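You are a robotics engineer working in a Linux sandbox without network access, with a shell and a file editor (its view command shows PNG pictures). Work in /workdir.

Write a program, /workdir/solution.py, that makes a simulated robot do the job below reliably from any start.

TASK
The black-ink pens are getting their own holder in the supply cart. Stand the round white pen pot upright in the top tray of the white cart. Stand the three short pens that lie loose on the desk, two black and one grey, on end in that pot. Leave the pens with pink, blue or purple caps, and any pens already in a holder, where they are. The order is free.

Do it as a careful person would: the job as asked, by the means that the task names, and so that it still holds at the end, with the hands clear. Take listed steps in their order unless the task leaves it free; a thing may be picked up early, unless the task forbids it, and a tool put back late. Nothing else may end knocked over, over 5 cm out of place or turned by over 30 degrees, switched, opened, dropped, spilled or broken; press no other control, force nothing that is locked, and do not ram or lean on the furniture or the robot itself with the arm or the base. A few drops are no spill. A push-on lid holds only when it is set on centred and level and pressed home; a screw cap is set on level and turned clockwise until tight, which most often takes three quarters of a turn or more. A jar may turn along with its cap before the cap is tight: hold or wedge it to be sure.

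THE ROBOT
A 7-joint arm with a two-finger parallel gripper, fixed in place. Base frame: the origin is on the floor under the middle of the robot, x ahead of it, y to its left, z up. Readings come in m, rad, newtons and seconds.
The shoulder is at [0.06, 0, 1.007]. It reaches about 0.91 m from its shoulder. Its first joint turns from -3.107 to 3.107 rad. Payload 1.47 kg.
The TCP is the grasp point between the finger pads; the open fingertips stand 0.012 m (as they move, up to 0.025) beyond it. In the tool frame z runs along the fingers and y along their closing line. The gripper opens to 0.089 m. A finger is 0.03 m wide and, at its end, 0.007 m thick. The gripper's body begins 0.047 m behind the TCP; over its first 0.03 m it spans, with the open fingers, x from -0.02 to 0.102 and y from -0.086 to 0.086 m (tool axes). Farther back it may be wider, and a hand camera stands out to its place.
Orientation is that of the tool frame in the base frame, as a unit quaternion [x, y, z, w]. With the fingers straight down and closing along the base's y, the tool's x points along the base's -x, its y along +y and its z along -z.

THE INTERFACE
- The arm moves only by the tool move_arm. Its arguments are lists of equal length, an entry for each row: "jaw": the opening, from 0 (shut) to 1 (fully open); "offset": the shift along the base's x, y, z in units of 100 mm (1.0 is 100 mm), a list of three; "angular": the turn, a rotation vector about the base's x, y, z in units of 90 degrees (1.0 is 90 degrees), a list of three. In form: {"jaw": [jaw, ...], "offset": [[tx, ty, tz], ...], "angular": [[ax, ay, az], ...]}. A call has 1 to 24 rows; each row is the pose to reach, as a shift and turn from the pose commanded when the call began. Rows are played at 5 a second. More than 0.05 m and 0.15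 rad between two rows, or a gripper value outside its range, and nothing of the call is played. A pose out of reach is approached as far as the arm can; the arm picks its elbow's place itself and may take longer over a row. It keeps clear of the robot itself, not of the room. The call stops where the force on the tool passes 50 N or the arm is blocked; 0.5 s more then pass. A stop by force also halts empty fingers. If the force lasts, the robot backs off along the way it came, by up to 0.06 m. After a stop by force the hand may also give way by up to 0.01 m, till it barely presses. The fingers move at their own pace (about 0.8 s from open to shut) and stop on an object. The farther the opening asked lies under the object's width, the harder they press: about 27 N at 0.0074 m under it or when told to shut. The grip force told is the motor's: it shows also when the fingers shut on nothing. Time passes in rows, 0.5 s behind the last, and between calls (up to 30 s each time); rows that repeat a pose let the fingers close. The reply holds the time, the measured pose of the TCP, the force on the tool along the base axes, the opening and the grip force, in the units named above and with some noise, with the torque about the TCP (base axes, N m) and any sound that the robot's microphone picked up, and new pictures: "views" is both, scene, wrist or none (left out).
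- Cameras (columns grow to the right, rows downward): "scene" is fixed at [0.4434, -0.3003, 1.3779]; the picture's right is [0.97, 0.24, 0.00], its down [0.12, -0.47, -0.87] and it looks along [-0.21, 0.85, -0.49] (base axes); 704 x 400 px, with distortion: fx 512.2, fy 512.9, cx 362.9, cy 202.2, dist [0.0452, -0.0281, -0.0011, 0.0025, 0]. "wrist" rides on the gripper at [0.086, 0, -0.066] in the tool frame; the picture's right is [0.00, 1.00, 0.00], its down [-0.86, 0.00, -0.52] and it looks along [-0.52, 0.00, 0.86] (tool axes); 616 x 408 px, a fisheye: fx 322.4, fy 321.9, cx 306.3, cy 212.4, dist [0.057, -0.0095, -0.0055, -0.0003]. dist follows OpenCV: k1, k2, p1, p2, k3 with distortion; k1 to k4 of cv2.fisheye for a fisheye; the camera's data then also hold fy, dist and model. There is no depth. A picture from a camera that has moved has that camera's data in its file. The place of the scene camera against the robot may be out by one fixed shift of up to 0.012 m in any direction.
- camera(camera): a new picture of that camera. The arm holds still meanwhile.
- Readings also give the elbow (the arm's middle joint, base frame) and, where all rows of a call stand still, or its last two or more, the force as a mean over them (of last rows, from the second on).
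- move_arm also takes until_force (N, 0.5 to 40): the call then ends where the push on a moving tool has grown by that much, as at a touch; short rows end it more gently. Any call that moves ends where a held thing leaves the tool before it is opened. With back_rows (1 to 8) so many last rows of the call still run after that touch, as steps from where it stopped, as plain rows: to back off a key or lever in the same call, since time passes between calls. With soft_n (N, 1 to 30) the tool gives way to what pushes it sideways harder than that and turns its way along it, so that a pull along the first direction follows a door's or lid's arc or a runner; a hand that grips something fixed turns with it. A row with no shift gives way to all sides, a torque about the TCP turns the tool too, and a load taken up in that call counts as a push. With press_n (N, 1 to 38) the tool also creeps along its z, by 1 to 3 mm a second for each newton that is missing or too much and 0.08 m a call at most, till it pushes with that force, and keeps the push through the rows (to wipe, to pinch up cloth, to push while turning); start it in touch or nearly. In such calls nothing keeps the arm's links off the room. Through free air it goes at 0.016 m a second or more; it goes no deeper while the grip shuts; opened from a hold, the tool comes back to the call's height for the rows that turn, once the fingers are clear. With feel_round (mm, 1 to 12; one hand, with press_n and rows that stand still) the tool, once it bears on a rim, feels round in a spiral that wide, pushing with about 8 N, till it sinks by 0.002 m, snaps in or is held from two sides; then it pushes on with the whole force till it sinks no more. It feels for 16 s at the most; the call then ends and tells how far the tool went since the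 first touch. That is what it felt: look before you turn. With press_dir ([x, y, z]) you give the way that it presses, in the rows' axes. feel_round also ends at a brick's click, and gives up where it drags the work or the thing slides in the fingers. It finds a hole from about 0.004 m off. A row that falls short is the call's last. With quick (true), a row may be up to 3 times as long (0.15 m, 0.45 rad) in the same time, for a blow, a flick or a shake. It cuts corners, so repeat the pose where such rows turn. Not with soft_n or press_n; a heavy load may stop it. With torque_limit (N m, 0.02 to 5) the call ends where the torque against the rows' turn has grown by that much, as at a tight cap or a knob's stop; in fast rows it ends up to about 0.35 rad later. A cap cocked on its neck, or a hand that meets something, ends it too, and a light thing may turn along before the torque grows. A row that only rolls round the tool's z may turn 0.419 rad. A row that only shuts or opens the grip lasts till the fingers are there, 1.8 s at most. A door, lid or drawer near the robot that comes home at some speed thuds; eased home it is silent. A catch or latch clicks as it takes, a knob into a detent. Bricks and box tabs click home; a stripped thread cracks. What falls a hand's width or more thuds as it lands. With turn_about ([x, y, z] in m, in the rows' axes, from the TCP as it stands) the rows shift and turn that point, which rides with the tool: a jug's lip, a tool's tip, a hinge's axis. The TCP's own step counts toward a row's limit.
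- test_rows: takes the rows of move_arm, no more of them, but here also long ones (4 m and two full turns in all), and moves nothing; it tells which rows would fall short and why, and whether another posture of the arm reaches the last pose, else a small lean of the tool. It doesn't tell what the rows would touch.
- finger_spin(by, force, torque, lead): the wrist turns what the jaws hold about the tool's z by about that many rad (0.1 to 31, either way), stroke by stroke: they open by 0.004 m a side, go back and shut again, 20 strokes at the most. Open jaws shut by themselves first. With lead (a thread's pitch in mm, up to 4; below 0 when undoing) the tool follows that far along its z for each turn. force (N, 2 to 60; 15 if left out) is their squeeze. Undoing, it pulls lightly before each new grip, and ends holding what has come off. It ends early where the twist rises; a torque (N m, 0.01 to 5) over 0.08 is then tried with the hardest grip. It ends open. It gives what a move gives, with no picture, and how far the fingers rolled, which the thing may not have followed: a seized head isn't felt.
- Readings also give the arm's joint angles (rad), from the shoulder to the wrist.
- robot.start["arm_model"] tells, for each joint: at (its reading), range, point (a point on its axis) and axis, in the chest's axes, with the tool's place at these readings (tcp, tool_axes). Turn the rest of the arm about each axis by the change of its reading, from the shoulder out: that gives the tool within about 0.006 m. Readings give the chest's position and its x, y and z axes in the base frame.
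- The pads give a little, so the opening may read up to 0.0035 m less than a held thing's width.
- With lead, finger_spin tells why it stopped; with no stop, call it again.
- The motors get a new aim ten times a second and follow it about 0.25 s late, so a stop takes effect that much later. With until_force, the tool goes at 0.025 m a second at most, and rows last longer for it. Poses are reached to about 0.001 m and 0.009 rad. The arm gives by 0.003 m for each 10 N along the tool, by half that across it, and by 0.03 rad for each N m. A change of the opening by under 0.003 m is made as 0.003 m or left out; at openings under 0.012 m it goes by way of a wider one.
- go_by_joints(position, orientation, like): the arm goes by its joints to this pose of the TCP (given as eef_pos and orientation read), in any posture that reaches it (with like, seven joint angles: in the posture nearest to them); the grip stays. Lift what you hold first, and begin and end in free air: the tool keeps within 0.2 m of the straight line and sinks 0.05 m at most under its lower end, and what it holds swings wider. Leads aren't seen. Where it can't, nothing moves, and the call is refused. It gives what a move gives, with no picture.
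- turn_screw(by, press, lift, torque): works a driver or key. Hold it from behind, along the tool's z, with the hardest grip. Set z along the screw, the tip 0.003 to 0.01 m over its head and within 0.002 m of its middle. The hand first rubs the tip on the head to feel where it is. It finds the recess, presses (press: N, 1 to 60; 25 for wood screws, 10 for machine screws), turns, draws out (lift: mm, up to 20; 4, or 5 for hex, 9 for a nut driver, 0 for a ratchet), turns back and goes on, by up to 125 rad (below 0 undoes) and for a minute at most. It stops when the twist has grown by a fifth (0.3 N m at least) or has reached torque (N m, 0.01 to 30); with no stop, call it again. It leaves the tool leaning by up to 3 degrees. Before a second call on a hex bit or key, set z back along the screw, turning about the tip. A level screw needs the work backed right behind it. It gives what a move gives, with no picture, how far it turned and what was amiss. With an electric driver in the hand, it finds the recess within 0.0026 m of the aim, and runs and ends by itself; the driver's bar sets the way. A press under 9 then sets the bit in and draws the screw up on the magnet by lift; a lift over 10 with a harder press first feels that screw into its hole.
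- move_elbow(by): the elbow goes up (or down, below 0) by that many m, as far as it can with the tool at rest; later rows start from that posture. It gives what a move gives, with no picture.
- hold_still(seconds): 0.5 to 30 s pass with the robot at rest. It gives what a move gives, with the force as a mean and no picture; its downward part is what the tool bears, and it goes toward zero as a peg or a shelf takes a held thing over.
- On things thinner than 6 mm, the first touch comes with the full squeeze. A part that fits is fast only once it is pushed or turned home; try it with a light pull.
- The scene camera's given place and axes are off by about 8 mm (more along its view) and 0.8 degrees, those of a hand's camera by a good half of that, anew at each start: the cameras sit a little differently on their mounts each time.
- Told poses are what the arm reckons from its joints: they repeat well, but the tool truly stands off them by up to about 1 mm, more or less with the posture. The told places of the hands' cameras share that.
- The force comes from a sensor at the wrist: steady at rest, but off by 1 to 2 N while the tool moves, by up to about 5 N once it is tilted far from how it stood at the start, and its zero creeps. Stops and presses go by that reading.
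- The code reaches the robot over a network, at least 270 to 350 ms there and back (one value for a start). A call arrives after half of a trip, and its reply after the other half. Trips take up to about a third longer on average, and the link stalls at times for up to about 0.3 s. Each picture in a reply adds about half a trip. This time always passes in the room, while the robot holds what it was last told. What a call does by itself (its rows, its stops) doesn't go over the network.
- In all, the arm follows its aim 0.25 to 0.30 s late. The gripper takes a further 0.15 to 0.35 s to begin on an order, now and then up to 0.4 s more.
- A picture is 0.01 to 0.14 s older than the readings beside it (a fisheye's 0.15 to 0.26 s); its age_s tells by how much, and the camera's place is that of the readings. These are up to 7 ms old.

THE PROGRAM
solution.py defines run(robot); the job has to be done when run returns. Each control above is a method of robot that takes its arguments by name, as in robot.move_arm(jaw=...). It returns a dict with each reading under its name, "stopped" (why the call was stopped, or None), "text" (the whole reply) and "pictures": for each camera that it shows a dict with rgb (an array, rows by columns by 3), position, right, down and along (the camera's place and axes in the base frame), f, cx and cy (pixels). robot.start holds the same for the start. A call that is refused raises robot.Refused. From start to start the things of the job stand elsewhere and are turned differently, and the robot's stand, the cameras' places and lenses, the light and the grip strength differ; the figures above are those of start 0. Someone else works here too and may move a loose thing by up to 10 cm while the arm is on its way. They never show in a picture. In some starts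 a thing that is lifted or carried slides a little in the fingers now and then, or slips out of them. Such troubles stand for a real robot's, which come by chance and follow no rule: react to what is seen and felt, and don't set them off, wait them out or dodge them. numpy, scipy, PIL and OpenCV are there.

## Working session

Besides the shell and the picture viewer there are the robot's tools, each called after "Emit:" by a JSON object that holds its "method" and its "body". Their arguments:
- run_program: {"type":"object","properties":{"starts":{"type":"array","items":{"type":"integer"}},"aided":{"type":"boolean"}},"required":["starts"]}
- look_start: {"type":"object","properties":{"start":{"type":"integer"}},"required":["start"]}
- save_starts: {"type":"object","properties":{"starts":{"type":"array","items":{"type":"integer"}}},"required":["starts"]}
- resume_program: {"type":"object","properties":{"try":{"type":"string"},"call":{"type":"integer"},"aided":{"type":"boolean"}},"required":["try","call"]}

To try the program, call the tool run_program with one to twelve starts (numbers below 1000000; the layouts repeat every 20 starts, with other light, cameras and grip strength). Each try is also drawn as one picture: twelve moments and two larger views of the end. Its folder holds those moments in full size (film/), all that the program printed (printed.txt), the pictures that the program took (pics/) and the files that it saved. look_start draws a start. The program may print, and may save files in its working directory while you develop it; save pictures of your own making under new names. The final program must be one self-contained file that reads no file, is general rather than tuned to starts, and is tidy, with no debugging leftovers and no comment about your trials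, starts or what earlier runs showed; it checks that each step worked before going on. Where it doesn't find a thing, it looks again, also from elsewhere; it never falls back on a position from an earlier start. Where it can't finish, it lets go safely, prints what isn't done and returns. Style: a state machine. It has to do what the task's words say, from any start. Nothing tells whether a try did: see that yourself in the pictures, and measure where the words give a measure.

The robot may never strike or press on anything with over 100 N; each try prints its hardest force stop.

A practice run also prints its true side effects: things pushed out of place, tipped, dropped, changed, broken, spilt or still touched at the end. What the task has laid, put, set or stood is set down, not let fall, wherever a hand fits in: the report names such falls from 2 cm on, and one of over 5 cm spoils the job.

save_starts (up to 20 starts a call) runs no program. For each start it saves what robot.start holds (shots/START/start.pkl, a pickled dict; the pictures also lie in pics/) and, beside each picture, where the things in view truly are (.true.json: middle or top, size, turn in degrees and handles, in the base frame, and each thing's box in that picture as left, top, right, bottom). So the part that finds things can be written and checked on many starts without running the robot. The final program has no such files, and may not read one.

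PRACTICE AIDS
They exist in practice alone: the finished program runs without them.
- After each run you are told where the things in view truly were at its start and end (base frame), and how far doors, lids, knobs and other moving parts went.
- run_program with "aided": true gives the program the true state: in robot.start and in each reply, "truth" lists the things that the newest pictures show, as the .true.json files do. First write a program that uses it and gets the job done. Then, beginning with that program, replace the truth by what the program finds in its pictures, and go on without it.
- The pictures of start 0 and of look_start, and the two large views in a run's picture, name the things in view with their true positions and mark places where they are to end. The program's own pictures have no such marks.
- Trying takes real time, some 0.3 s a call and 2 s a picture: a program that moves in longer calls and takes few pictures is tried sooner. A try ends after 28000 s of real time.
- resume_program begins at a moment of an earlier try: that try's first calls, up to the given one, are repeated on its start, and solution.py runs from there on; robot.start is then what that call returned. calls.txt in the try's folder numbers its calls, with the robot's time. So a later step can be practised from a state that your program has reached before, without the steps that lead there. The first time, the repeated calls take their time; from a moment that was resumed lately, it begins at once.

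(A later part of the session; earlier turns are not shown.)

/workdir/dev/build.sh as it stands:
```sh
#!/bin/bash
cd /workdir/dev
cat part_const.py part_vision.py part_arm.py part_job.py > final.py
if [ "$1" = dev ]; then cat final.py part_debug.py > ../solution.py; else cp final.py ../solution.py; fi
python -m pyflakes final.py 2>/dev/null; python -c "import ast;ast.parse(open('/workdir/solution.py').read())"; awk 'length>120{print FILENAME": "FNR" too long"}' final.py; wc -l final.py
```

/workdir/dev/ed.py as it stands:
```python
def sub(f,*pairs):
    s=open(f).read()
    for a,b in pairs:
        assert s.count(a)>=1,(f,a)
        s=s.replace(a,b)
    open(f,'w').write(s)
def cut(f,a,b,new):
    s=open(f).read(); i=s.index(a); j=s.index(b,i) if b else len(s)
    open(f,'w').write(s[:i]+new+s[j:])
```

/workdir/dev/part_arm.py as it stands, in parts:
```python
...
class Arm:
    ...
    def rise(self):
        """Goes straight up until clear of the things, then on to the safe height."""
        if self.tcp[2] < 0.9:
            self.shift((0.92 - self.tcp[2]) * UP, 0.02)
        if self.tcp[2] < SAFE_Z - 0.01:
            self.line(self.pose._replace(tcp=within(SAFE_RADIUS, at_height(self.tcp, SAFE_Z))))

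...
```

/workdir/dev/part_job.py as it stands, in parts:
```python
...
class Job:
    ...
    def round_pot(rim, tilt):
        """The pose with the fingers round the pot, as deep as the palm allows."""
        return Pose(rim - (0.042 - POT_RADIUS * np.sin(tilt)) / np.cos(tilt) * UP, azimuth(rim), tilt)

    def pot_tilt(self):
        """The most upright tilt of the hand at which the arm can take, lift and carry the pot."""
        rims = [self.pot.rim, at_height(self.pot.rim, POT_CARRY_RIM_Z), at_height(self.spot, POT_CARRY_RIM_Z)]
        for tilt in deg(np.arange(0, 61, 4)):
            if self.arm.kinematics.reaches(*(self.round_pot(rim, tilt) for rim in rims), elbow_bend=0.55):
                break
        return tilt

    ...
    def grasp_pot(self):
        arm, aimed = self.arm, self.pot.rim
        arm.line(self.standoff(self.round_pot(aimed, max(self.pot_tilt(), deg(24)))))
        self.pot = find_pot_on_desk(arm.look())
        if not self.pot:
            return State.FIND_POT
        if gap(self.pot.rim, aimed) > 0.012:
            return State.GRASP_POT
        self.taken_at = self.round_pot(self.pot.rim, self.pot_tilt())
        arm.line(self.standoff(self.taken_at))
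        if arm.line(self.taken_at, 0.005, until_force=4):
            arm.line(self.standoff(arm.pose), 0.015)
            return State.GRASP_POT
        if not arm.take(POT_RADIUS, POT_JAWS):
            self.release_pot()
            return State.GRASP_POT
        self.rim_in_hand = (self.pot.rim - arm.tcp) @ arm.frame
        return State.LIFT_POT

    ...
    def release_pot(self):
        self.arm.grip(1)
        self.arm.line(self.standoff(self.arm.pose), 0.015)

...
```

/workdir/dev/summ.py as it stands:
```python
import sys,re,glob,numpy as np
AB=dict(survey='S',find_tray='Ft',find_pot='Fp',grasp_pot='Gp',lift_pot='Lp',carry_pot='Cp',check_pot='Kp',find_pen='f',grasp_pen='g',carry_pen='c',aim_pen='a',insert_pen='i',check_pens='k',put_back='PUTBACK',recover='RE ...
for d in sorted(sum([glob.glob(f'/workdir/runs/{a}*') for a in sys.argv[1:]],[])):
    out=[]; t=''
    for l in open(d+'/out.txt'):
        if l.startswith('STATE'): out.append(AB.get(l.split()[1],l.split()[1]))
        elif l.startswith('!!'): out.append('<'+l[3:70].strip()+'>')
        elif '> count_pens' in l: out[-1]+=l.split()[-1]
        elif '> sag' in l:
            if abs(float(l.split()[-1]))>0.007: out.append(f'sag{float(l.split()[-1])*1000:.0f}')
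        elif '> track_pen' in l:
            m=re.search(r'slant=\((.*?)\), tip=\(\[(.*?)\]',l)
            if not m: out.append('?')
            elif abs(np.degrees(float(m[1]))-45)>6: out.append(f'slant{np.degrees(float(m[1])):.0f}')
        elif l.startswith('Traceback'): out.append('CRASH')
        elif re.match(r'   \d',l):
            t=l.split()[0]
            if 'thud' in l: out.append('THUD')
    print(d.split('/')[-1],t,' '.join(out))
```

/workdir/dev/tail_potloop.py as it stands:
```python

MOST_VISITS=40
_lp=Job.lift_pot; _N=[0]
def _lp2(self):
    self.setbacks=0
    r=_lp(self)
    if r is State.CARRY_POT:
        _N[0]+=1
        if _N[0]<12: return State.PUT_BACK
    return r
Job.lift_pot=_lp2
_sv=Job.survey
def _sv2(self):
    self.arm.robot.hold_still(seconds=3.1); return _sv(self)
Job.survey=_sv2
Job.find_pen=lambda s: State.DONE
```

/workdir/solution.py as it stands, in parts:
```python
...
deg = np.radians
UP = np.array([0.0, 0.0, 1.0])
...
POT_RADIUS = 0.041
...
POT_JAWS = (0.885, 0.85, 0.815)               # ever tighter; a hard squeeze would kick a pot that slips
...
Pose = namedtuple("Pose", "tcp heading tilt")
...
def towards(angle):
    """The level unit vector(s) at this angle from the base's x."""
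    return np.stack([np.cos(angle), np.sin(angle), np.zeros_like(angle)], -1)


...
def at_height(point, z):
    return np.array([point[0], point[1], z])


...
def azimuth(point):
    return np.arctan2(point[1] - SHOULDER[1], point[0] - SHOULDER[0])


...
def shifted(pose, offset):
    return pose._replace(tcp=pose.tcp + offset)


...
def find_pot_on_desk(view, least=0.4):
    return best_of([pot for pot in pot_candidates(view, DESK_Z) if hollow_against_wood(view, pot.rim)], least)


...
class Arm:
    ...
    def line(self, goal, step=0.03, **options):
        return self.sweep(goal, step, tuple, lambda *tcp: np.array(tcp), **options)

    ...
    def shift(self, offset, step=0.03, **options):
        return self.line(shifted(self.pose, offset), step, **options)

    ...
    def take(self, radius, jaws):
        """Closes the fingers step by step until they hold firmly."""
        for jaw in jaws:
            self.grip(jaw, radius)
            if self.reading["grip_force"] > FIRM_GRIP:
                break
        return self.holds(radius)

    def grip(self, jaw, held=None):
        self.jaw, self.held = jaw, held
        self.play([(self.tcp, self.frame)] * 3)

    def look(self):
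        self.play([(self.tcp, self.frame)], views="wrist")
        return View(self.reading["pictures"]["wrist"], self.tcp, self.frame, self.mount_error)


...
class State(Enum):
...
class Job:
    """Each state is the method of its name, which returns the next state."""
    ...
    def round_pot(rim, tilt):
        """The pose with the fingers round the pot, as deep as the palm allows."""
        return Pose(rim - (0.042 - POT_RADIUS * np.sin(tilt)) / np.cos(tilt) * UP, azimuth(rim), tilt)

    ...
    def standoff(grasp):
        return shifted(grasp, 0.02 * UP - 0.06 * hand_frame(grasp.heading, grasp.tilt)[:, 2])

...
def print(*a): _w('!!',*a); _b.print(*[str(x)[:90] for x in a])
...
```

Emit:
{"method": "run_program", "body": {"starts": [31,11,12,27,0,14], "aided": true}}

```text
start 31: the program ran to its end; ended at 503 s after 229 calls; force stops 0; side effects: none; picture: runs/015_start31/film.png
truly, at the start (base frame, m): pen pot middle [0.572, 0.635, 0.809], turned -142.0 degrees; cart top tray top [0.05, 0.65, 0.692], turned 0.0 degrees; drawing pen middle [0.5, 0.412, 0.766], turned 0.0 degrees; drawing pen middle [0.58, 0.442, 0.766], turned 0.0 degrees; fineliner middle [0.65, 0.439, 0.765], turned 0.0 degrees
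truly, at the end (base frame, m): pen pot middle [-0.019, 0.648, 0.741], turned -83.0 degrees; cart top tray top [0.05, 0.65, 0.692], turned 0.0 degrees; drawing pen middle [0.5, 0.412, 0.766], turned 0.0 degrees; drawing pen middle [0.58, 0.442, 0.766], turned 0.0 degrees; fineliner middle [0.65, 0.439, 0.765], turned 0.0 degrees; brush pen cap middle [0.106, 0.657, 0.855], turned -58.0 degrees; brush pen cap middle [0.106, 0.672, 0.855], turned -57.0 degrees; brush pen cap middle [0.106, 0.686, 0.855], turned -84.0 degrees; brush pen cap middle [0.121, 0.643, 0.855], turned -75.0 degrees; brush pen cap middle [0.121, 0.662, 0.855], turned 18.0 degrees; brush pen cap middle [0.106, 0.705, 0.855], turned -104.0 degrees; brush pen cap middle [0.121, 0.676, 0.855], turned 0.0 degrees; brush pen cap middle [0.121, 0.691, 0.855], turned -125.0 degrees; brush pen middle [0.108, 0.659, 0.779], turned -58.0 degrees; brush pen cap middle [0.136, 0.643, 0.855], turned -105.0 degrees; brush pen cap middle [0.106, 0.72, 0.855], turned -125.0 degrees
The pot slid in the fingers; taking it anew.
The pot slid in the fingers; taking it anew.
The pot slid in the fingers; taking it anew.
The pot stands in the top tray with the three pens in it.

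start 11: the program ran to its end; ended at 406 s after 189 calls; force stops 0; side effects: pen pot tipped; pen pot was dropped, not set down; pen pot was let fall 5 cm into its place; picture: runs/015_start11/film.png
truly, at the start (base frame, m): pen pot middle [0.572, 0.635, 0.809], turned -142.0 degrees; cart top tray top [0.05, 0.65, 0.692], turned 0.0 degrees; drawing pen middle [0.5, 0.412, 0.766], turned 0.0 degrees; drawing pen middle [0.58, 0.442, 0.766], turned 0.0 degrees; fineliner middle [0.65, 0.439, 0.765], turned 0.0 degrees; brush pen cap middle [0.121, 0.643, 0.855], turned -75.0 degrees; brush pen cap middle [0.136, 0.643, 0.855], turned -105.0 degrees; brush pen cap middle [0.15, 0.643, 0.855], turned -35.0 degrees; brush pen cap middle [0.165, 0.643, 0.855], turned 5.0 degrees; brush pen cap middle [0.185, 0.643, 0.855], turned -50.0 degrees; brush pen cap middle [0.199, 0.643, 0.855], turned 5.0 degrees; brush pen cap middle [0.106, 0.657, 0.855], turned -58.0 degrees; brush pen cap middle [0.141, 0.657, 0.855], turned -9.0 degrees; brush pen cap middle [0.155, 0.657, 0.855], turned -160.0 degrees; brush pen cap middle [0.214, 0.643, 0.855], turned -50.0 degrees; brush pen cap middle [0.121, 0.662, 0.855], turned 18.0 degrees
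truly, at the end (base frame, m): pen pot middle [0.489, 0.701, 0.801], turned -126.0 degrees; cart top tray top [0.05, 0.65, 0.692], turned 0.0 degrees; drawing pen middle [0.5, 0.412, 0.766], turned 0.0 degrees; drawing pen middle [0.58, 0.442, 0.766], turned 0.0 degrees; fineliner middle [0.65, 0.439, 0.765], turned 0.0 degrees
The pot slid in the fingers; taking it anew.
The pot slid in the fingers; taking it anew.
LIFT_POT: stopped in row 5: the held thing left the tool; the commanded pose is now the me
Not finished: the pot, standing upright, was not found.
The pot does not stand in the tray.
3 of the 3 pens do not stand in the pot.

start 12: the program ran to its end; ended at 432 s after 198 calls; force stops 0; side effects: none; picture: runs/015_start12/film.png
truly, at the start (base frame, m): pen pot middle [0.481, 0.608, 0.809], turned -34.0 degrees; cart top tray top [0.05, 0.65, 0.692], turned 0.0 degrees; drawing pen middle [0.5, 0.412, 0.766], turned 0.0 degrees; drawing pen middle [0.58, 0.442, 0.766], turned 0.0 degrees; fineliner middle [0.65, 0.439, 0.765], turned 0.0 degrees
truly, at the end (base frame, m): pen pot middle [-0.025, 0.652, 0.741], turned 20.0 degrees; cart top tray top [0.05, 0.65, 0.692], turned 0.0 degrees; drawing pen middle [0.5, 0.412, 0.766], turned 0.0 degrees; drawing pen middle [0.58, 0.442, 0.766], turned 0.0 degrees; fineliner middle [0.65, 0.439, 0.765], turned 0.0 degrees; brush pen cap middle [0.106, 0.657, 0.855], turned -58.0 degrees; brush pen cap middle [0.106, 0.672, 0.855], turned -57.0 degrees; brush pen cap middle [0.106, 0.686, 0.855], turned -84.0 degrees; brush pen cap middle [0.121, 0.643, 0.855], turned -75.0 degrees; brush pen cap middle [0.121, 0.662, 0.855], turned 18.0 degrees; brush pen cap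 middle [0.106, 0.705, 0.855], turned -104.0 degrees; brush pen cap middle [0.121, 0.676, 0.855], turned 0.0 degrees; brush pen middle [0.108, 0.659, 0.779], turned -58.0 degrees; brush pen cap middle [0.121, 0.691, 0.855], turned -125.0 degrees; brush pen cap middle [0.106, 0.72, 0.855], turned -125.0 degrees; brush pen middle [0.108, 0.673, 0.779], turned -57.0 degrees
The pot stands in the top tray with the three pens in it.

start 27: the program ran to its end; ended at 528 s after 238 calls; force stops 0; side effects: pen pot tipped; picture: runs/015_start27/film.png
truly, at the start (base frame, m): pen pot middle [0.448, 0.66, 0.809], turned 68.0 degrees; cart top tray top [0.0, 0.65, 0.692], turned 0.0 degrees; drawing pen middle [0.45, 0.412, 0.766], turned 0.0 degrees; drawing pen middle [0.53, 0.442, 0.766], turned 0.0 degrees; fineliner middle [0.6, 0.439, 0.765], turned 0.0 degrees
truly, at the end (base frame, m): pen pot middle [0.662, 0.527, 0.8], turned 120.0 degrees; cart top tray top [0.0, 0.65, 0.692], turned 0.0 degrees; drawing pen middle [0.45, 0.412, 0.766], turned 0.0 degrees; drawing pen middle [0.53, 0.442, 0.766], turned 0.0 degrees; fineliner middle [0.6, 0.439, 0.765], turned 0.0 degrees
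The pot slid in the fingers; taking it anew.
LIFT_POT: stopped in row 8: the held thing left the tool; the commanded pose is now the me
LIFT_POT: stopped in row 8: the held thing left the tool; the commanded pose is now the me
Not finished: the pot, standing upright, was not found.
The pot does not stand in the tray.
3 of the 3 pens do not stand in the pot.

start 0: the program ran to its end; ended at 447 s after 212 calls; force stops 0; side effects: none; picture: runs/015_start0/film.png
truly, at the start (base frame, m): pen pot middle [0.491, 0.637, 0.809], turned -87.0 degrees; cart top tray top [0.0, 0.6, 0.692], turned 0.0 degrees; drawing pen middle [0.45, 0.362, 0.766], turned 0.0 degrees; drawing pen middle [0.53, 0.392, 0.766], turned 0.0 degrees; fineliner middle [0.6, 0.389, 0.765], turned 0.0 degrees; brush pen cap middle [0.178, 0.593, 0.855], turned 15.0 degrees; brush pen cap middle [0.164, 0.593, 0.855], turned -50.0 degrees; brush pen cap middle [0.149, 0.593, 0.855], turned 5.0 degrees; brush pen cap middle [0.135, 0.593, 0.855], turned -50.0 degrees; brush pen cap middle [0.115, 0.593, 0.855], turned 5.0 degrees; brush pen cap middle [0.1, 0.593, 0.855], turned -35.0 degrees; brush pen cap middle [0.178, 0.607, 0.855], turned -23.0 degrees; brush pen cap middle [0.164, 0.607, 0.855], turned 85.0 degrees; brush pen cap middle [0.193, 0.607, 0.855], turned 80.0 degrees; brush pen cap middle [0.086, 0.593, 0.855], turned -105.0 degrees; brush pen cap middle [0.135, 0.607, 0.855], turned -70.0 degrees
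truly, at the end (base frame, m): pen pot middle [-0.067, 0.6, 0.741], turned -53.0 degrees; cart top tray top [0.0, 0.6, 0.692], turned 0.0 degrees; drawing pen middle [0.45, 0.362, 0.766], turned 0.0 degrees; drawing pen middle [0.53, 0.392, 0.766], turned 0.0 degrees; fineliner middle [0.6, 0.389, 0.765], turned 0.0 degrees; brush pen cap middle [0.056, 0.607, 0.855], turned -58.0 degrees; brush pen cap middle [0.056, 0.622, 0.855], turned -57.0 degrees; brush pen cap middle [0.056, 0.636, 0.855], turned -84.0 degrees; brush pen cap middle [0.071, 0.593, 0.855], turned -75.0 degrees; brush pen cap middle [0.071, 0.612, 0.855], turned 18.0 degrees; brush pen cap middle [0.056, 0.655, 0.855], turned -104.0 degrees; brush pen cap middle [0.071, 0.626, 0.855], turned 0.0 degrees; brush pen middle [0.058, 0.609, 0.779], turned -58.0 degrees; brush pen cap middle [0.071, 0.641, 0.855], turned -125.0 degrees; brush pen cap middle [0.086, 0.593, 0.855], turned -105.0 degrees; brush pen cap middle [0.056, 0.67, 0.855], turned -125.0 degrees
PUT_BACK: stopped in row 5: the held thing left the tool; the commanded pose is now the me
The pot stands in the top tray with the three pens in it.

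start 14: the program ran to its end; ended at 482 s after 229 calls; force stops 0; side effects: none; picture: runs/015_start14/film.png
truly, at the start (base frame, m): pen pot middle [0.785, 0.074, 0.809], turned 135.0 degrees; cart top tray top [0.353, 0.424, 0.692], turned -45.0 degrees; drawing pen middle [0.503, -0.062, 0.766], turned -45.0 degrees; drawing pen middle [0.581, -0.097, 0.766], turned -45.0 degrees; fineliner middle [0.629, -0.149, 0.765], turned -45.0 degrees; brush pen cap middle [0.454, 0.314, 0.855], turned -40.0 degrees; brush pen cap middle [0.443, 0.324, 0.855], turned -95.0 degrees; brush pen cap middle [0.464, 0.303, 0.855], turned -95.0 degrees; brush pen cap middle [0.429, 0.338, 0.855], turned -40.0 degrees; brush pen cap middle [0.474, 0.293, 0.855], turned -30.0 degrees; brush pen cap middle [0.419, 0.348, 0.855], turned -80.0 degrees; brush pen cap middle [0.409, 0.359, 0.855], turned -150.0 degrees; brush pen cap middle [0.454, 0.334, 0.855], turned -115.0 degrees; brush pen cap middle [0.474, 0.314, 0.855], turned 40.0 degrees; brush pen cap middle [0.443, 0.345, 0.855], turned -91.0 degrees; brush pen cap middle [0.485, 0.303, 0.855], turned -68.0 degrees
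truly, at the end (base frame, m): pen pot middle [0.306, 0.474, 0.741], turned -169.0 degrees; drawing pen middle [0.503, -0.062, 0.766], turned -45.0 degrees; drawing pen middle [0.581, -0.097, 0.766], turned -45.0 degrees; fineliner middle [0.629, -0.149, 0.765], turned -45.0 degrees; brush pen cap middle [0.398, 0.39, 0.855], turned -103.0 degrees; brush pen cap middle [0.408, 0.4, 0.855], turned -102.0 degrees; brush pen cap middle [0.419, 0.41, 0.855], turned -129.0 degrees; brush pen cap middle [0.398, 0.369, 0.855], turned -120.0 degrees; brush pen cap middle [0.412, 0.383, 0.855], turned -27.0 degrees; brush pen cap middle [0.432, 0.424, 0.855], turned -149.0 degrees; brush pen cap middle [0.422, 0.393, 0.855], turned -45.0 degrees; brush pen middle [0.4, 0.39, 0.779], turned -103.0 degrees; brush pen middle [0.411, 0.4, 0.779], turned -102.0 degrees; brush pen cap middle [0.432, 0.403, 0.855], turned -170.0 degrees; brush pen cap middle [0.442, 0.434, 0.855], turned -170.0 degrees; brush pen middle [0.421, 0.41, 0.779], turned -129.0 degrees
The pot slid in the fingers; taking it anew.
The pot slid in the fingers; taking it anew.
The pot slid in the fingers; taking it anew.
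The pot stands in the top tray with the three pens in it.
```

```bash
cd /workdir/dev && python summ.py 015 | grep -o 'start[0-9]*\|sag[0-9]*' | tr '\n' ' '; ./build.sh dev && cat >> ../solution.py <<'EOF'

def _probe(self):
    arm=self.arm
    for tilt,fw in [(0,0),(12,0),(12,.007),(20,0),(20,.006),(32,0),(32,.006),(32,-.006),(44,0)]:
        arm.line(self.standoff(self.round_pot(self.pot.rim,deg(24))))
        self.pot=find_pot_on_desk(arm.look()); rim=self.pot.rim
        g=shifted(self.round_pot(rim,deg(tilt)),fw*towards(azimuth(rim)))
        arm.line(self.standoff(g))
        arm.line(shifted(g,0.005*UP),0.01)
        t=arm.line(g._replace(tcp=at_height(g.tcp,rim[2]-0.065)),0.002,until_force=2.5)
        z=arm.tcp[2]; F=arm.reading['force']
        arm.shift(0.003*UP); z1=arm.tcp[2]
        arm.take(POT_RADIUS,POT_JAWS)
        print(tilt,fw,t,'nominal',round(rim[2]-g.tcp[2],4),'touch',round(rim[2]-z,4),F,'closed',round(rim[2]-arm.tcp[2],4),arm.reading['force'],arm.reading['opening'])
        arm.grip(1); arm.line(self.standoff(g),0.015)
    return State.DONE
Job.grasp_pot=_probe
EOF
```

```text
start0 sag10 start11 sag41 sag40 start12 sag8 start14 sag30 sag37 sag26 start27 sag30 start31 sag46 sag44 sag35 1002 final.py
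```

Emit:
{"method": "run_program", "body": {"starts": [36], "aided": true}}

```text
start 36: the program ran to its end; ended at 163 s after 92 calls; force stops 0; side effects: none; picture: runs/016_start36/film.png
truly, at the start (base frame, m): pen pot middle [0.4, 0.6, 0.809], turned -15.0 degrees; cart top tray top [0.0, 0.65, 0.692], turned 0.0 degrees; drawing pen middle [0.45, 0.412, 0.766], turned 0.0 degrees; drawing pen middle [0.53, 0.442, 0.766], turned 0.0 degrees; fineliner middle [0.6, 0.439, 0.765], turned 0.0 degrees; brush pen cap middle [0.178, 0.643, 0.855], turned 15.0 degrees; brush pen cap middle [0.164, 0.643, 0.855], turned -50.0 degrees; brush pen cap middle [0.149, 0.643, 0.855], turned 5.0 degrees; brush pen cap middle [0.135, 0.643, 0.855], turned -50.0 degrees; brush pen cap middle [0.115, 0.643, 0.855], turned 5.0 degrees; brush pen cap middle [0.193, 0.657, 0.855], turned 80.0 degrees; brush pen cap middle [0.178, 0.657, 0.855], turned -23.0 degrees; brush pen cap middle [0.164, 0.657, 0.855], turned 85.0 degrees; brush pen cap middle [0.1, 0.643, 0.855], turned -35.0 degrees; brush pen cap middle [0.135, 0.657, 0.855], turned -70.0 degrees; brush pen cap middle [0.149, 0.662, 0.855], turned -72.0 degrees
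truly, at the end (base frame, m): pen pot middle [0.461, 0.618, 0.809], turned -16.0 degrees; cart top tray top [0.0, 0.65, 0.692], turned 0.0 degrees; drawing pen middle [0.45, 0.412, 0.766], turned 0.0 degrees; drawing pen middle [0.53, 0.442, 0.766], turned 0.0 degrees; fineliner middle [0.6, 0.439, 0.765], turned 0.0 degrees; drawing pen cap middle [0.53, 0.498, 0.766], turned 0.0 degrees; drawing pen cap middle [0.45, 0.468, 0.766], turned 0.0 degrees; fineliner cap middle [0.6, 0.493, 0.766], turned 0.0 degrees; felt-tip pen cap middle [0.543, 0.795, 0.765], turned -174.0 degrees; dotted washi tape roll middle [0.46, 0.82, 0.767], turned 0.0 degrees; felt-tip pen cap middle [0.566, 0.8, 0.765], turned 176.0 degrees; brush pen cap middle [0.667, 0.559, 0.766], turned 177.0 degrees; brush pen middle [0.671, 0.635, 0.766], turned 177.0 degrees; brush pen cap middle [0.193, 0.657, 0.855], turned 80.0 degrees; brush pen cap middle [0.193, 0.672, 0.855], turned -129.0 degrees; brush pen cap middle [0.193, 0.686, 0.855], turned 39.0 degrees
GRASP_POT: the arm fell short of its aim
GRASP_POT: the arm fell short of its aim
RECOVER: the arm fell short of its aim
RECOVER: the arm fell short of its aim
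GRASP_POT: the arm fell short of its aim
RECOVER: the arm fell short of its aim
RECOVER: the arm fell short of its aim
GRASP_POT: the arm fell short of its aim
RECOVER: the arm fell short of its aim
RECOVER: the arm fell short of its aim
GRASP_POT: the arm fell short of its aim
RECOVER: the arm fell short of its aim
RECOVER: the arm fell short of its aim
RECOVER: the arm fell short of its aim
GRASP_POT: the arm fell short of its aim
Not finished: the step RECOVER keeps failing.
The pot does not stand in the tray.
3 of the 3 pens do not stand in the pot.
```

```bash
cd /workdir/dev && sed -n '/STATE grasp_pot/,$p' ../runs/016_start36/out.txt | grep -v see | head -60 | tail -42 | cut -c1-170; python - <<'EOF'
import pickle
L=pickle.load(open('/workdir/runs/016_start36/log.pkl','rb'))
print([e for e in L if e['tag']=='recover'][0]['read']['text'][:900])
EOF
```

```text
t: 34.1
eef_pos: [0.4484, 0.6116, 0.8973]
orientation: [0.874, 0.484, 0.031, -0.018]
force: [0.4, -0.1, 0.0]
mean force: [0.23, -0.08, -0.09]
torque: [0.01, 0.05, 0.0]
opening: 0.0888
grip_force: 0.1
joint angles: [1.009, 1.065, -0.012, 0.628, 0.01, 1.377, -0.009]
elbow: [0.211, 0.238, 1.1031]
joints allow a turn about the tool's z of: [3.142, -3.142]
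chest position: [0.0001, 0.0001, 1.0071]
chest axes: [[1.0, 0.0, 0.0], [0.0, 1.0, 0.0], [0.0, 0.0, 1.0]]
```

```bash
cd /workdir/dev && sed -n '/STATE grasp_pot/,$p' ../runs/016_start36/out.txt | grep -v see | head -24 | cut -c1-190; echo ...; grep -B3 -A8 '!! RECOVER' ../runs/016_start36/out.txt | grep -v see| head -24 | cut -c1-190
```

```text
...
   55.2 [0.4573 0.6147 0.8869] [57.  4.] F [0.0, -0.7, -0.1] op 0.0888 0.0 [ 0.99  1.22  0.05  0.37 -0.04  1.47  0.01]  
   56.5 [0.4568 0.6137 0.8951] [57.  4.] F [0.5, -0.2, 0.1] op 0.0888 0.1 [ 0.99  1.2   0.05  0.39 -0.04  1.48  0.01]  
!! RECOVER: the arm fell short of its aim
STATE recover
   57.5 [0.4568 0.6137 0.895 ] [57.  4.] F [0.5, -0.2, 0.0] op 0.0888 0.1 [ 0.99  1.2   0.05  0.39 -0.04  1.48  0.01]  
   59.1 [0.4568 0.6137 0.895 ] [57.  4.] F [0.4, -0.1, -0.1] op 0.0888 0.0 [ 0.99  1.2   0.05  0.39 -0.04  1.48  0.01]  
   60.4 [0.4556 0.6121 0.9072] [57.  5.] F [-0.3, -0.3, 0.5] op 0.0888 0.0 [ 0.99  1.16  0.04  0.43 -0.04  1.48  0.01]  
!! RECOVER: the arm fell short of its aim
STATE recover
   61.5 [0.4556 0.6121 0.9071] [57.  5.] F [-0.3, -0.2, 0.5] op 0.0888 0.1 [ 0.99  1.16  0.04  0.43 -0.04  1.47  0.01]  
   63.1 [0.4556 0.6121 0.907 ] [57.  5.] F [0.0, -0.1, 0.5] op 0.0888 0.0 [ 0.99  1.16  0.04  0.43 -0.04  1.47  0.01]  
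   65.6 [0.3857 0.5033 1.0499] [57.  5.] F [0.2, -0.2, -0.1] op 0.0888 0.0 [ 0.98  0.37  0.02  1.35 -0.01  1.35  0.01]  
   67.1 [0.3858 0.5035 1.0499] [57.  5.] F [0.1, -0.2, -0.1] op 0.0888 0.0 [ 0.98  0.37  0.02  1.35 -0.01  1.35  0.01]  
STATE find_pot
   69.2 [0.3861 0.5038 1.0997] [57. 42.] F [-0.6, -0.6, 0.2] op 0.0888 0.1 [ 0.96 -0.06  0.04  2.06  0.    0.41  0.  ]  
--
   81.2 [0.4574 0.6139 0.8784] [57.  4.] F [0.3, -0.4, 0.1] op 0.0888 0.1 [ 0.99  1.23  0.04  0.37 -0.04  1.47  0.01]  
   82.5 [0.4556 0.6115 0.8915] [57.  4.] F [-0.2, -0.2, 0.1] op 0.0888 0.0 [ 0.99  1.18  0.04  0.43 -0.03  1.46  0.01]  
!! RECOVER: the arm fell short of its aim
STATE recover
   83.5 [0.4557 0.6116 0.8915] [57.  4.] F [-0.4, -0.1, 0.2] op 0.0888 0.1 [ 0.99  1.18  0.04  0.43 -0.03  1.46  0.01]  
   85.2 [0.4557 0.6116 0.8915] [57.  4.] F [-0.4, -0.2, 0.2] op 0.0888 0.1 [ 0.99  1.18  0.04  0.43 -0.03  1.46  0.01]  
   86.4 [0.4543 0.6096 0.9059] [57.  4.] F [-0.4, 0.1, 0.4] op 0.0888 0.0 [ 1.    1.22  0.02  0.32 -0.03  1.53  0.01]  
!! RECOVER: the arm fell short of its aim
```

```bash
cd /workdir/dev && sed -n '/^def _probe/,$p' ../solution.py > tail_probe.py && cat > e1.py <<'EOF'
from ed import *
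sub('part_arm.py',('''            self.shift((0.92 - self.tcp[2]) * UP, 0.02)
''','''            with suppress(Halt):  # at full stretch the arm gets only part of the way
                self.shift((0.92 - self.tcp[2]) * UP, 0.02)
'''))
EOF
python e1.py; ./build.sh dev; (echo; cat tail_probe.py) >> ../solution.py
```

```text
1003 final.py
```

Emit:
{"method": "run_program", "body": {"starts": [22], "aided": true}}

```text
start 22: the program ran to its end; ended at 200 s after 98 calls; force stops 0; side effects: none; picture: runs/017_start22/film.png
truly, at the start (base frame, m): pen pot middle [0.691, 0.177, 0.809], turned -133.0 degrees; cart top tray top [0.424, 0.495, 0.692], turned -45.0 degrees; drawing pen middle [0.574, 0.009, 0.766], turned -45.0 degrees; drawing pen middle [0.652, -0.027, 0.766], turned -45.0 degrees; fineliner middle [0.7, -0.078, 0.765], turned -45.0 degrees; drawing pen cap middle [0.614, 0.049, 0.766], turned -45.0 degrees; brush pen cap middle [0.545, 0.364, 0.855], turned -30.0 degrees; brush pen cap middle [0.535, 0.374, 0.855], turned -95.0 degrees
truly, at the end (base frame, m): pen pot middle [0.694, 0.183, 0.809], turned -132.0 degrees; drawing pen middle [0.574, 0.009, 0.766], turned -45.0 degrees; drawing pen middle [0.652, -0.027, 0.766], turned -45.0 degrees; fineliner middle [0.7, -0.078, 0.765], turned -45.0 degrees; drawing pen cap middle [0.614, 0.049, 0.766], turned -45.0 degrees; drawing pen cap middle [0.692, 0.013, 0.766], turned -45.0 degrees; brush pen cap middle [0.566, 0.364, 0.855], turned 35.0 degrees; brush pen cap middle [0.576, 0.374, 0.855], turned -174.0 degrees; brush pen cap middle [0.545, 0.364, 0.855], turned -30.0 degrees; brush pen cap middle [0.586, 0.384, 0.855], turned -6.0 degrees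; brush pen cap middle [0.555, 0.374, 0.855], turned -68.0 degrees; brush pen cap middle [0.596, 0.394, 0.855], turned -156.0 degrees; brush pen cap middle [0.569, 0.388, 0.855], turned 155.0 degrees; brush pen cap middle [0.535, 0.374, 0.855], turned -95.0 degrees; brush pen cap middle [0.607, 0.404, 0.855], turned -176.0 degrees; brush pen cap middle [0.579, 0.398, 0.855], turned 41.0 degrees
0 0 True nominal 0.042 touch 0.0435 [-0.4, -0.3, 0.7] closed 0.039 [0.1, -0.1, 2.7] 0.082
12 0 True nominal 0.0342 touch 0.0426 [-0.2, 0.7, 0.5] closed 0.0385 [0.7, 0.2, 2.7] 0.0812
12 0.007 True nominal 0.0342 touch 0.0415 [-0.6, 0.3, 0.6] closed 0.0371 [0.0, 0.4, 2.5] 0.0824
20 0 True nominal 0.0298 touch 0.0385 [-0.4, 0.2, 0.6] closed 0.0352 [-0.5, 0.3, 0.1] 0.0812
20 0.006 True nominal 0.0298 touch 0.0385 [-0.5, 0.2, 0.4] closed 0.0354 [-0.4, 0.5, 0.3] 0.0812
32 0 True nominal 0.0239 touch 0.031 [-0.6, 0.6, 0.3] closed 0.0277 [-0.5, 0.6, 0.3] 0.0812
32 0.006 True nominal 0.0239 touch 0.0309 [-0.2, 0.7, -0.1] closed 0.0274 [-0.3, 0.9, -0.4] 0.0812
32 -0.006 True nominal 0.0239 touch 0.0333 [-0.4, 0.4, -0.2] closed 0.0301 [-0.5, 0.8, -0.3] 0.0816
44 0 True nominal 0.0188 touch 0.0255 [-0.4, 1.0, 0.3] closed 0.023 [-0.8, 1.0, 0.1] 0.0812
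The pot stands in the top tray with the three pens in it.
```

```bash
cd /workdir/dev && grep '^!!' ../runs/017_start22/out.txt; grep 'see.*pen pot' ../runs/017_start22/out.txt | cut -c1-60 | tail -9
```

```text
!! 0 0 True nominal 0.042 touch 0.0435 [-0.4, -0.3, 0.7] closed 0.039 [0.1, -0.1, 2.7] 0.082
!! 12 0 True nominal 0.0342 touch 0.0426 [-0.2, 0.7, 0.5] closed 0.0385 [0.7, 0.2, 2.7] 0.0812
!! 12 0.007 True nominal 0.0342 touch 0.0415 [-0.6, 0.3, 0.6] closed 0.0371 [0.0, 0.4, 2.5] 0.0824
!! 20 0 True nominal 0.0298 touch 0.0385 [-0.4, 0.2, 0.6] closed 0.0352 [-0.5, 0.3, 0.1] 0.0812
!! 20 0.006 True nominal 0.0298 touch 0.0385 [-0.5, 0.2, 0.4] closed 0.0354 [-0.4, 0.5, 0.3] 0.0812
!! 32 0 True nominal 0.0239 touch 0.031 [-0.6, 0.6, 0.3] closed 0.0277 [-0.5, 0.6, 0.3] 0.0812
!! 32 0.006 True nominal 0.0239 touch 0.0309 [-0.2, 0.7, -0.1] closed 0.0274 [-0.3, 0.9, -0.4] 0.0812
!! 32 -0.006 True nominal 0.0239 touch 0.0333 [-0.4, 0.4, -0.2] closed 0.0301 [-0.5, 0.8, -0.3] 0.0816
!! 44 0 True nominal 0.0188 touch 0.0255 [-0.4, 1.0, 0.3] closed 0.023 [-0.8, 1.0, 0.1] 0.0812
!! The pot stands in the top tray with the three pens in it.
      see 6 pen pot [0.691, 0.177, 0.809] -133.0 0 tool [-19
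      see 7 pen pot [0.692, 0.179, 0.809] -133.0 0 tool [-16
      see 8 pen pot [0.692, 0.179, 0.809] -133.0 0 tool [-17
      see 9 pen pot [0.693, 0.179, 0.809] -132.0 0 tool [-16
      see 10 pen pot [0.693, 0.179, 0.809] -132.0 0 tool [-1
      see 11 pen pot [0.693, 0.18, 0.809] -132.0 0 tool [-17
      see 12 pen pot [0.693, 0.18, 0.809] -132.0 0 tool [-18
      see 13 pen pot [0.694, 0.182, 0.809] -132.0 0 tool [-1
      see 14 pen pot [0.694, 0.182, 0.809] -132.0 0 tool [-1
```

```bash
cd /workdir/dev && cat > e1.py <<'EOF'
from ed import *
sub('part_job.py',('''        """The pose with the fingers round the pot, as deep as the palm allows."""
        return Pose(rim - (0.042 - POT_RADIUS * np.sin(tilt)) / np.cos(tilt) * UP, azimuth(rim), tilt)
''','''        """The pose with the pads as far down the pot's sides as the palm allows."""
        heading = azimuth(rim)
        return Pose(rim - 0.042 * np.cos(tilt) ** 2 * UP + 0.009 * np.sin(tilt) * towards(heading), heading, tilt)
'''),
('''        self.taken_at = self.round_pot(self.pot.rim, self.pot_tilt())
        arm.line(self.standoff(self.taken_at))
        if arm.line(self.taken_at, 0.005, until_force=4):
            arm.line(self.standoff(arm.pose), 0.015)
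            return State.GRASP_POT
        if not arm.take(POT_RADIUS, POT_JAWS):
            self.release_pot()
            return State.GRASP_POT
        self.rim_in_hand = (self.pot.rim - arm.tcp) @ arm.frame
''','''        grasp = self.round_pot(self.pot.rim, self.pot_tilt())
        arm.line(self.standoff(grasp))
        arm.line(grasp, 0.005, until_force=4)
        if arm.tcp[2] > grasp.tcp[2] + 0.006 or not arm.take(POT_RADIUS, POT_JAWS):
            self.release_pot()
            return State.GRASP_POT
        self.taken_at, self.rim_in_hand = arm.pose, (self.pot.rim - arm.tcp) @ arm.frame
'''))
EOF
python e1.py; ./build.sh dev && cat tail_potloop.py >> ../solution.py; cat > t16.py <<'EOF'
import pickle,glob,sys,numpy as np
for d in sorted(sum([glob.glob(f'/workdir/runs/{p}*') for p in sys.argv[1:]],[])):
    L=pickle.load(open(d+'/log.pkl','rb')); out=[]; base=[]
    for e in L:
        if e['tag']!='lift_pot': continue
        for x in e['truth']:
            if x['name']=='pen pot': base.append((x['centre'][2]+0.049-e['read']['eef_pos'][2],x['tilt']))
    b=np.array(base); m=np.median(b[:,0])
    print(d[-11:],len(b),'depth',round(m*1000),'slides',[(round((m-z)*1000),int(t)) for z,t in b if m-z>0.005],'maxtilt',b[:,1].max())
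EOF
python t16.py 014 015
```

```text
1002 final.py
/014_start0 16 depth 29 slides [] maxtilt 1.0
014_start11 11 depth 23 slides [] maxtilt 1.0
014_start12 18 depth 31 slides [(24, 1)] maxtilt 1.0
014_start14 11 depth 34 slides [(26, 0)] maxtilt 1.0
014_start27 1 depth 29 slides [] maxtilt 0.0
014_start31 4 depth 24 slides [] maxtilt 0.0
/015_start0 24 depth 30 slides [(11, 1)] maxtilt 1.0
015_start11 21 depth 24 slides [(41, 0), (40, 0)] maxtilt 1.0
015_start12 24 depth 31 slides [(6, 0)] maxtilt 1.0
015_start14 27 depth 34 slides [(30, 0), (35, 0), (24, 1)] maxtilt 1.0
015_start27 25 depth 30 slides [(26, 0)] maxtilt 1.0
015_start31 27 depth 26 slides [(42, 0), (39, 1), (30, 0)] maxtilt 1.0
```

Emit:
{"method": "run_program", "body": {"starts": [31,11,12,27,0,14], "aided": true}}

```text
start 31: the program ran to its end; ended at 150 s after 59 calls; force stops 0; side effects: pen pot tipped; pen pot was dropped, not set down; pen pot was let fall 7 cm into its place; picture: runs/018_start31/film.png
truly, at the start (base frame, m): pen pot middle [0.572, 0.635, 0.809], turned -142.0 degrees; cart top tray top [0.05, 0.65, 0.692], turned 0.0 degrees; drawing pen middle [0.5, 0.412, 0.766], turned 0.0 degrees; drawing pen middle [0.58, 0.442, 0.766], turned 0.0 degrees; fineliner middle [0.65, 0.439, 0.765], turned 0.0 degrees
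truly, at the end (base frame, m): pen pot middle [0.506, 0.704, 0.801], turned -138.0 degrees; cart top tray top [0.05, 0.65, 0.692], turned 0.0 degrees; drawing pen middle [0.5, 0.412, 0.766], turned 0.0 degrees; drawing pen middle [0.58, 0.442, 0.766], turned 0.0 degrees; fineliner middle [0.65, 0.439, 0.765], turned 0.0 degrees
The pot slid in the fingers; taking it anew.
LIFT_POT: stopped in row 6: the held thing left the tool; the commanded pose is now the me
Not finished: the pot, standing upright, was not found.
The pot does not stand in the tray.
3 of the 3 pens do not stand in the pot.

start 11: the program ran to its end; ended at 139 s after 60 calls; force stops 0; side effects: pen pot tipped; brush was pushed out of place; brush was pushed out of place; picture: runs/018_start11/film.png
truly, at the start (base frame, m): pen pot middle [0.572, 0.635, 0.809], turned -142.0 degrees; cart top tray top [0.05, 0.65, 0.692], turned 0.0 degrees; drawing pen middle [0.5, 0.412, 0.766], turned 0.0 degrees; drawing pen middle [0.58, 0.442, 0.766], turned 0.0 degrees; fineliner middle [0.65, 0.439, 0.765], turned 0.0 degrees; brush pen cap middle [0.121, 0.643, 0.855], turned -75.0 degrees; brush pen cap middle [0.136, 0.643, 0.855], turned -105.0 degrees; brush pen cap middle [0.15, 0.643, 0.855], turned -35.0 degrees; brush pen cap middle [0.165, 0.643, 0.855], turned 5.0 degrees; brush pen cap middle [0.185, 0.643, 0.855], turned -50.0 degrees; brush pen cap middle [0.199, 0.643, 0.855], turned 5.0 degrees; brush pen cap middle [0.106, 0.657, 0.855], turned -58.0 degrees; brush pen cap middle [0.141, 0.657, 0.855], turned -9.0 degrees; brush pen cap middle [0.155, 0.657, 0.855], turned -160.0 degrees; brush pen cap middle [0.214, 0.643, 0.855], turned -50.0 degrees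; brush pen cap middle [0.121, 0.662, 0.855], turned 18.0 degrees
truly, at the end (base frame, m): pen pot middle [0.68, 0.64, 0.801], turned -95.0 degrees; cart top tray top [0.05, 0.65, 0.692], turned 0.0 degrees; drawing pen middle [0.5, 0.412, 0.766], turned 0.0 degrees; drawing pen middle [0.58, 0.442, 0.766], turned 0.0 degrees; fineliner middle [0.65, 0.439, 0.765], turned 0.0 degrees
PUT_BACK: stopped in row 5: the held thing left the tool; the commanded pose is now the me
Not finished: the pot, standing upright, was not found.
The pot does not stand in the tray.
3 of the 3 pens do not stand in the pot.

start 12: the program ran to its end; ended at 535 s after 249 calls; force stops 0; side effects: pen pot tipped; felt was pushed out of place; felt was pushed out of place; pen pot was dropped, not set down; picture: runs/018_start12/film.png
truly, at the start (base frame, m): pen pot middle [0.481, 0.608, 0.809], turned -34.0 degrees; cart top tray top [0.05, 0.65, 0.692], turned 0.0 degrees; drawing pen middle [0.5, 0.412, 0.766], turned 0.0 degrees; drawing pen middle [0.58, 0.442, 0.766], turned 0.0 degrees; fineliner middle [0.65, 0.439, 0.765], turned 0.0 degrees
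truly, at the end (base frame, m): pen pot middle [0.673, 0.844, 0.801], turned 180.0 degrees; cart top tray top [0.05, 0.65, 0.692], turned 0.0 degrees; drawing pen middle [0.5, 0.412, 0.766], turned 0.0 degrees; drawing pen middle [0.58, 0.442, 0.766], turned 0.0 degrees; fineliner middle [0.65, 0.439, 0.765], turned 0.0 degrees
LIFT_POT: stopped in row 8: the held thing left the tool; the commanded pose is now the me
The pot slid in the fingers; taking it anew.
PUT_BACK: stopped in row 7: the held thing left the tool; the commanded pose is now the me
LIFT_POT: stopped in row 5: the held thing left the tool; the commanded pose is now the me
PUT_BACK: stopped in row 5: the held thing left the tool; the commanded pose is now the me
LIFT_POT: stopped in row 8: the held thing left the tool; the commanded pose is now the me
Not finished: the pot, standing upright, was not found.
The pot does not stand in the tray.
3 of the 3 pens do not stand in the pot.

start 27: the program ran to its end; ended at 458 s after 204 calls; force stops 0; side effects: none; picture: runs/018_start27/film.png
truly, at the start (base frame, m): pen pot middle [0.448, 0.66, 0.809], turned 68.0 degrees; cart top tray top [0.0, 0.65, 0.692], turned 0.0 degrees; drawing pen middle [0.45, 0.412, 0.766], turned 0.0 degrees; drawing pen middle [0.53, 0.442, 0.766], turned 0.0 degrees; fineliner middle [0.6, 0.439, 0.765], turned 0.0 degrees
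truly, at the end (base frame, m): pen pot middle [-0.073, 0.651, 0.741], turned 101.0 degrees; cart top tray top [0.0, 0.65, 0.692], turned 0.0 degrees; drawing pen middle [0.45, 0.412, 0.766], turned 0.0 degrees; drawing pen middle [0.53, 0.442, 0.766], turned 0.0 degrees; fineliner middle [0.6, 0.439, 0.765], turned 0.0 degrees; brush pen cap middle [0.056, 0.657, 0.855], turned -58.0 degrees; brush pen cap middle [0.056, 0.672, 0.855], turned -57.0 degrees; brush pen cap middle [0.056, 0.686, 0.855], turned -84.0 degrees; brush pen cap middle [0.071, 0.643, 0.855], turned -75.0 degrees; brush pen cap middle [0.071, 0.662, 0.855], turned 18.0 degrees; brush pen cap middle [0.056, 0.705, 0.855], turned -104.0 degrees; brush pen middle [0.058, 0.659, 0.779], turned -58.0 degrees; brush pen cap middle [0.071, 0.676, 0.855], turned 0.0 degrees; brush pen middle [0.058, 0.673, 0.779], turned -57.0 degrees; brush pen cap middle [0.071, 0.691, 0.855], turned -125.0 degrees; brush pen cap middle [0.056, 0.72, 0.855], turned -125.0 degrees
PUT_BACK: stopped in row 7: the held thing left the tool; the commanded pose is now the me
PUT_BACK: stopped in row 5: the held thing left the tool; the commanded pose is now the me
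The pot stands in the top tray with the three pens in it.

start 0: the program ran to its end; ended at 472 s after 222 calls; force stops 0; side effects: none; picture: runs/018_start0/film.png
truly, at the start (base frame, m): pen pot middle [0.491, 0.637, 0.809], turned -87.0 degrees; cart top tray top [0.0, 0.6, 0.692], turned 0.0 degrees; drawing pen middle [0.45, 0.362, 0.766], turned 0.0 degrees; drawing pen middle [0.53, 0.392, 0.766], turned 0.0 degrees; fineliner middle [0.6, 0.389, 0.765], turned 0.0 degrees; brush pen cap middle [0.178, 0.593, 0.855], turned 15.0 degrees; brush pen cap middle [0.164, 0.593, 0.855], turned -50.0 degrees; brush pen cap middle [0.149, 0.593, 0.855], turned 5.0 degrees; brush pen cap middle [0.135, 0.593, 0.855], turned -50.0 degrees; brush pen cap middle [0.115, 0.593, 0.855], turned 5.0 degrees; brush pen cap middle [0.1, 0.593, 0.855], turned -35.0 degrees; brush pen cap middle [0.178, 0.607, 0.855], turned -23.0 degrees; brush pen cap middle [0.164, 0.607, 0.855], turned 85.0 degrees; brush pen cap middle [0.193, 0.607, 0.855], turned 80.0 degrees; brush pen cap middle [0.086, 0.593, 0.855], turned -105.0 degrees; brush pen cap middle [0.135, 0.607, 0.855], turned -70.0 degrees
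truly, at the end (base frame, m): pen pot middle [-0.064, 0.601, 0.741], turned -52.0 degrees; cart top tray top [0.0, 0.6, 0.692], turned 0.0 degrees; drawing pen middle [0.45, 0.362, 0.766], turned 0.0 degrees; drawing pen middle [0.53, 0.392, 0.766], turned 0.0 degrees; fineliner middle [0.6, 0.389, 0.765], turned 0.0 degrees; brush pen cap middle [0.056, 0.607, 0.855], turned -58.0 degrees; brush pen cap middle [0.056, 0.622, 0.855], turned -57.0 degrees; brush pen cap middle [0.056, 0.636, 0.855], turned -84.0 degrees; brush pen cap middle [0.071, 0.593, 0.855], turned -75.0 degrees; brush pen cap middle [0.071, 0.612, 0.855], turned 18.0 degrees; brush pen cap middle [0.056, 0.655, 0.855], turned -104.0 degrees; brush pen middle [0.058, 0.609, 0.779], turned -58.0 degrees; brush pen cap middle [0.071, 0.626, 0.855], turned 0.0 degrees; brush pen middle [0.058, 0.623, 0.779], turned -57.0 degrees; brush pen cap middle [0.071, 0.641, 0.855], turned -125.0 degrees; brush pen cap middle [0.056, 0.67, 0.855], turned -125.0 degrees
The pot slid in the fingers; taking it anew.
LIFT_POT: stopped in row 6: the held thing left the tool; the commanded pose is now the me
The pot slid in the fingers; taking it anew.
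The pot stands in the top tray with the three pens in it.

start 14: the program ran to its end; ended at 1013 s after 485 calls; force stops 0; side effects: pen pot tipped; washi was pushed out of place; pen pot was dropped, not set down; picture: runs/018_start14/film.png
truly, at the start (base frame, m): pen pot middle [0.785, 0.074, 0.809], turned 135.0 degrees; cart top tray top [0.353, 0.424, 0.692], turned -45.0 degrees; drawing pen middle [0.503, -0.062, 0.766], turned -45.0 degrees; drawing pen middle [0.581, -0.097, 0.766], turned -45.0 degrees; fineliner middle [0.629, -0.149, 0.765], turned -45.0 degrees; brush pen cap middle [0.454, 0.314, 0.855], turned -40.0 degrees; brush pen cap middle [0.443, 0.324, 0.855], turned -95.0 degrees; brush pen cap middle [0.464, 0.303, 0.855], turned -95.0 degrees; brush pen cap middle [0.429, 0.338, 0.855], turned -40.0 degrees; brush pen cap middle [0.474, 0.293, 0.855], turned -30.0 degrees; brush pen cap middle [0.419, 0.348, 0.855], turned -80.0 degrees; brush pen cap middle [0.409, 0.359, 0.855], turned -150.0 degrees; brush pen cap middle [0.454, 0.334, 0.855], turned -115.0 degrees; brush pen cap middle [0.474, 0.314, 0.855], turned 40.0 degrees; brush pen cap middle [0.443, 0.345, 0.855], turned -91.0 degrees; brush pen cap middle [0.485, 0.303, 0.855], turned -68.0 degrees
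truly, at the end (base frame, m): drawing pen middle [0.503, -0.062, 0.766], turned -45.0 degrees; drawing pen middle [0.581, -0.097, 0.766], turned -45.0 degrees; fineliner middle [0.629, -0.149, 0.765], turned -45.0 degrees
The pot slid in the fingers; taking it anew.
PUT_BACK: stopped in row 5: the held thing left the tool; the commanded pose is now the me
LIFT_POT: the pot is no longer in the fingers
LIFT_POT: stopped in row 8: the held thing left the tool; the commanded pose is now the me
LIFT_POT: the pot is no longer in the fingers
LIFT_POT: stopped in row 7: the held thing left the tool; the commanded pose is now the me
LIFT_POT: the pot is no longer in the fingers
LIFT_POT: stopped in row 7: the held thing left the tool; the commanded pose is now the me
LIFT_POT: the pot is no longer in the fingers
LIFT_POT: the pot is no longer in the fingers
LIFT_POT: the pot is no longer in the fingers
LIFT_POT: the pot is no longer in the fingers
LIFT_POT: the pot is no longer in the fingers
PUT_BACK: the pot found no floor where one should be
PUT_BACK: the pot found no floor where one should be
LIFT_POT: the pot is no longer in the fingers
LIFT_POT: the pot is no longer in the fingers
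LIFT_POT: the pot is no longer in the fingers
LIFT_POT: the pot is no longer in the fingers
LIFT_POT: the pot is no longer in the fingers
LIFT_POT: the pot is no longer in the fingers
LIFT_POT: the pot is no longer in the fingers
LIFT_POT: the pot is no longer in the fingers
LIFT_POT: the pot is no longer in the fingers
Not finished: the pot, standing upright, was not found.
The pot does not stand in the tray.
3 of the 3 pens do not stand in the pot.
```

```bash
cd /workdir/dev && python t16.py 018;  python summ.py 018 | sed -e 's/<The pot stands.*//' -e 's/Gp Lp PUTBACK/./g' -e 's/<Not fin.*//' -e 's/<The pot slid[^>]*>//g' -e 's/: the held[^>]*>/>/g' | cut -c1-430
```

```text
/018_start0 27 depth 37 slides [(26, 1), (39, 0)] maxtilt 1.0
018_start11 4 depth 9 slides [(18, 0), (18, 0)] maxtilt 1.0
018_start12 24 depth 19 slides [(5, 0), (37, 0), (37, 0)] maxtilt 1.0
018_start14 44 depth 36 slides [(25, 0), (34, 0)] maxtilt 1.0
018_start27 24 depth 36 slides [] maxtilt 1.0
018_start31 2 depth 10 slides [(20, 0)] maxtilt 0.0
018_start0 471.7 S Ft Fp . . . Gp Lp sag27  PUTBACK . . . . . Gp Lp <LIFT_POT: stopped in row 6> RECOVER Fp . . Gp Lp sag43  PUTBACK . Gp Lp Cp Kp 
018_start11 138.4 S Ft Fp . . THUD <PUT_BACK: stopped in row 5> RECOVER Fp 
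018_start12 534.6 S Ft Fp . Gp Lp THUD <LIFT_POT: stopped in row 8> RECOVER Fp . Gp Lp sag25  PUTBACK . THUD <PUT_BACK: stopped in row 7> RECOVER Fp Gp Lp <LIFT_POT: stopped in row 5> RECOVER Fp Gp . . . <PUT_BACK: stopped in row 5> RECOVER Fp . . . . Gp Lp <LIFT_POT: stopped in row 8> RECOVER Fp 
018_start14 1012.6 S Ft Fp . . . . . . Gp Lp sag27  PUTBACK . THUD <PUT_BACK: stopped in row 5> RECOVER Fp Gp Fp Gp Lp <LIFT_POT: the pot is no longer in the fingers> RECOVER Fp Gp Lp THUD <LIFT_POT: stopped in row 8> RECOVER Fp Gp Lp <LIFT_POT: the pot is no longer in the fingers> RECOVER Fp Gp Lp <LIFT_POT: stopped in row 7> RECOVER Fp Gp Lp <LIFT_POT: the pot is no longer in the fingers> RECOVER Fp . Gp Lp THUD <LIFT_POT: s
018_start27 458.0 S Ft Fp . . . . . <PUT_BACK: stopped in row 7> RECOVER Fp . . . . THUD <PUT_BACK: stopped in row 5> RECOVER Fp . . Gp Lp Cp Kp 
018_start31 149.7 S Ft Ft Fp Gp Lp sag44  PUTBACK Gp Lp <LIFT_POT: stopped in row 6> RECOVER Fp 
```

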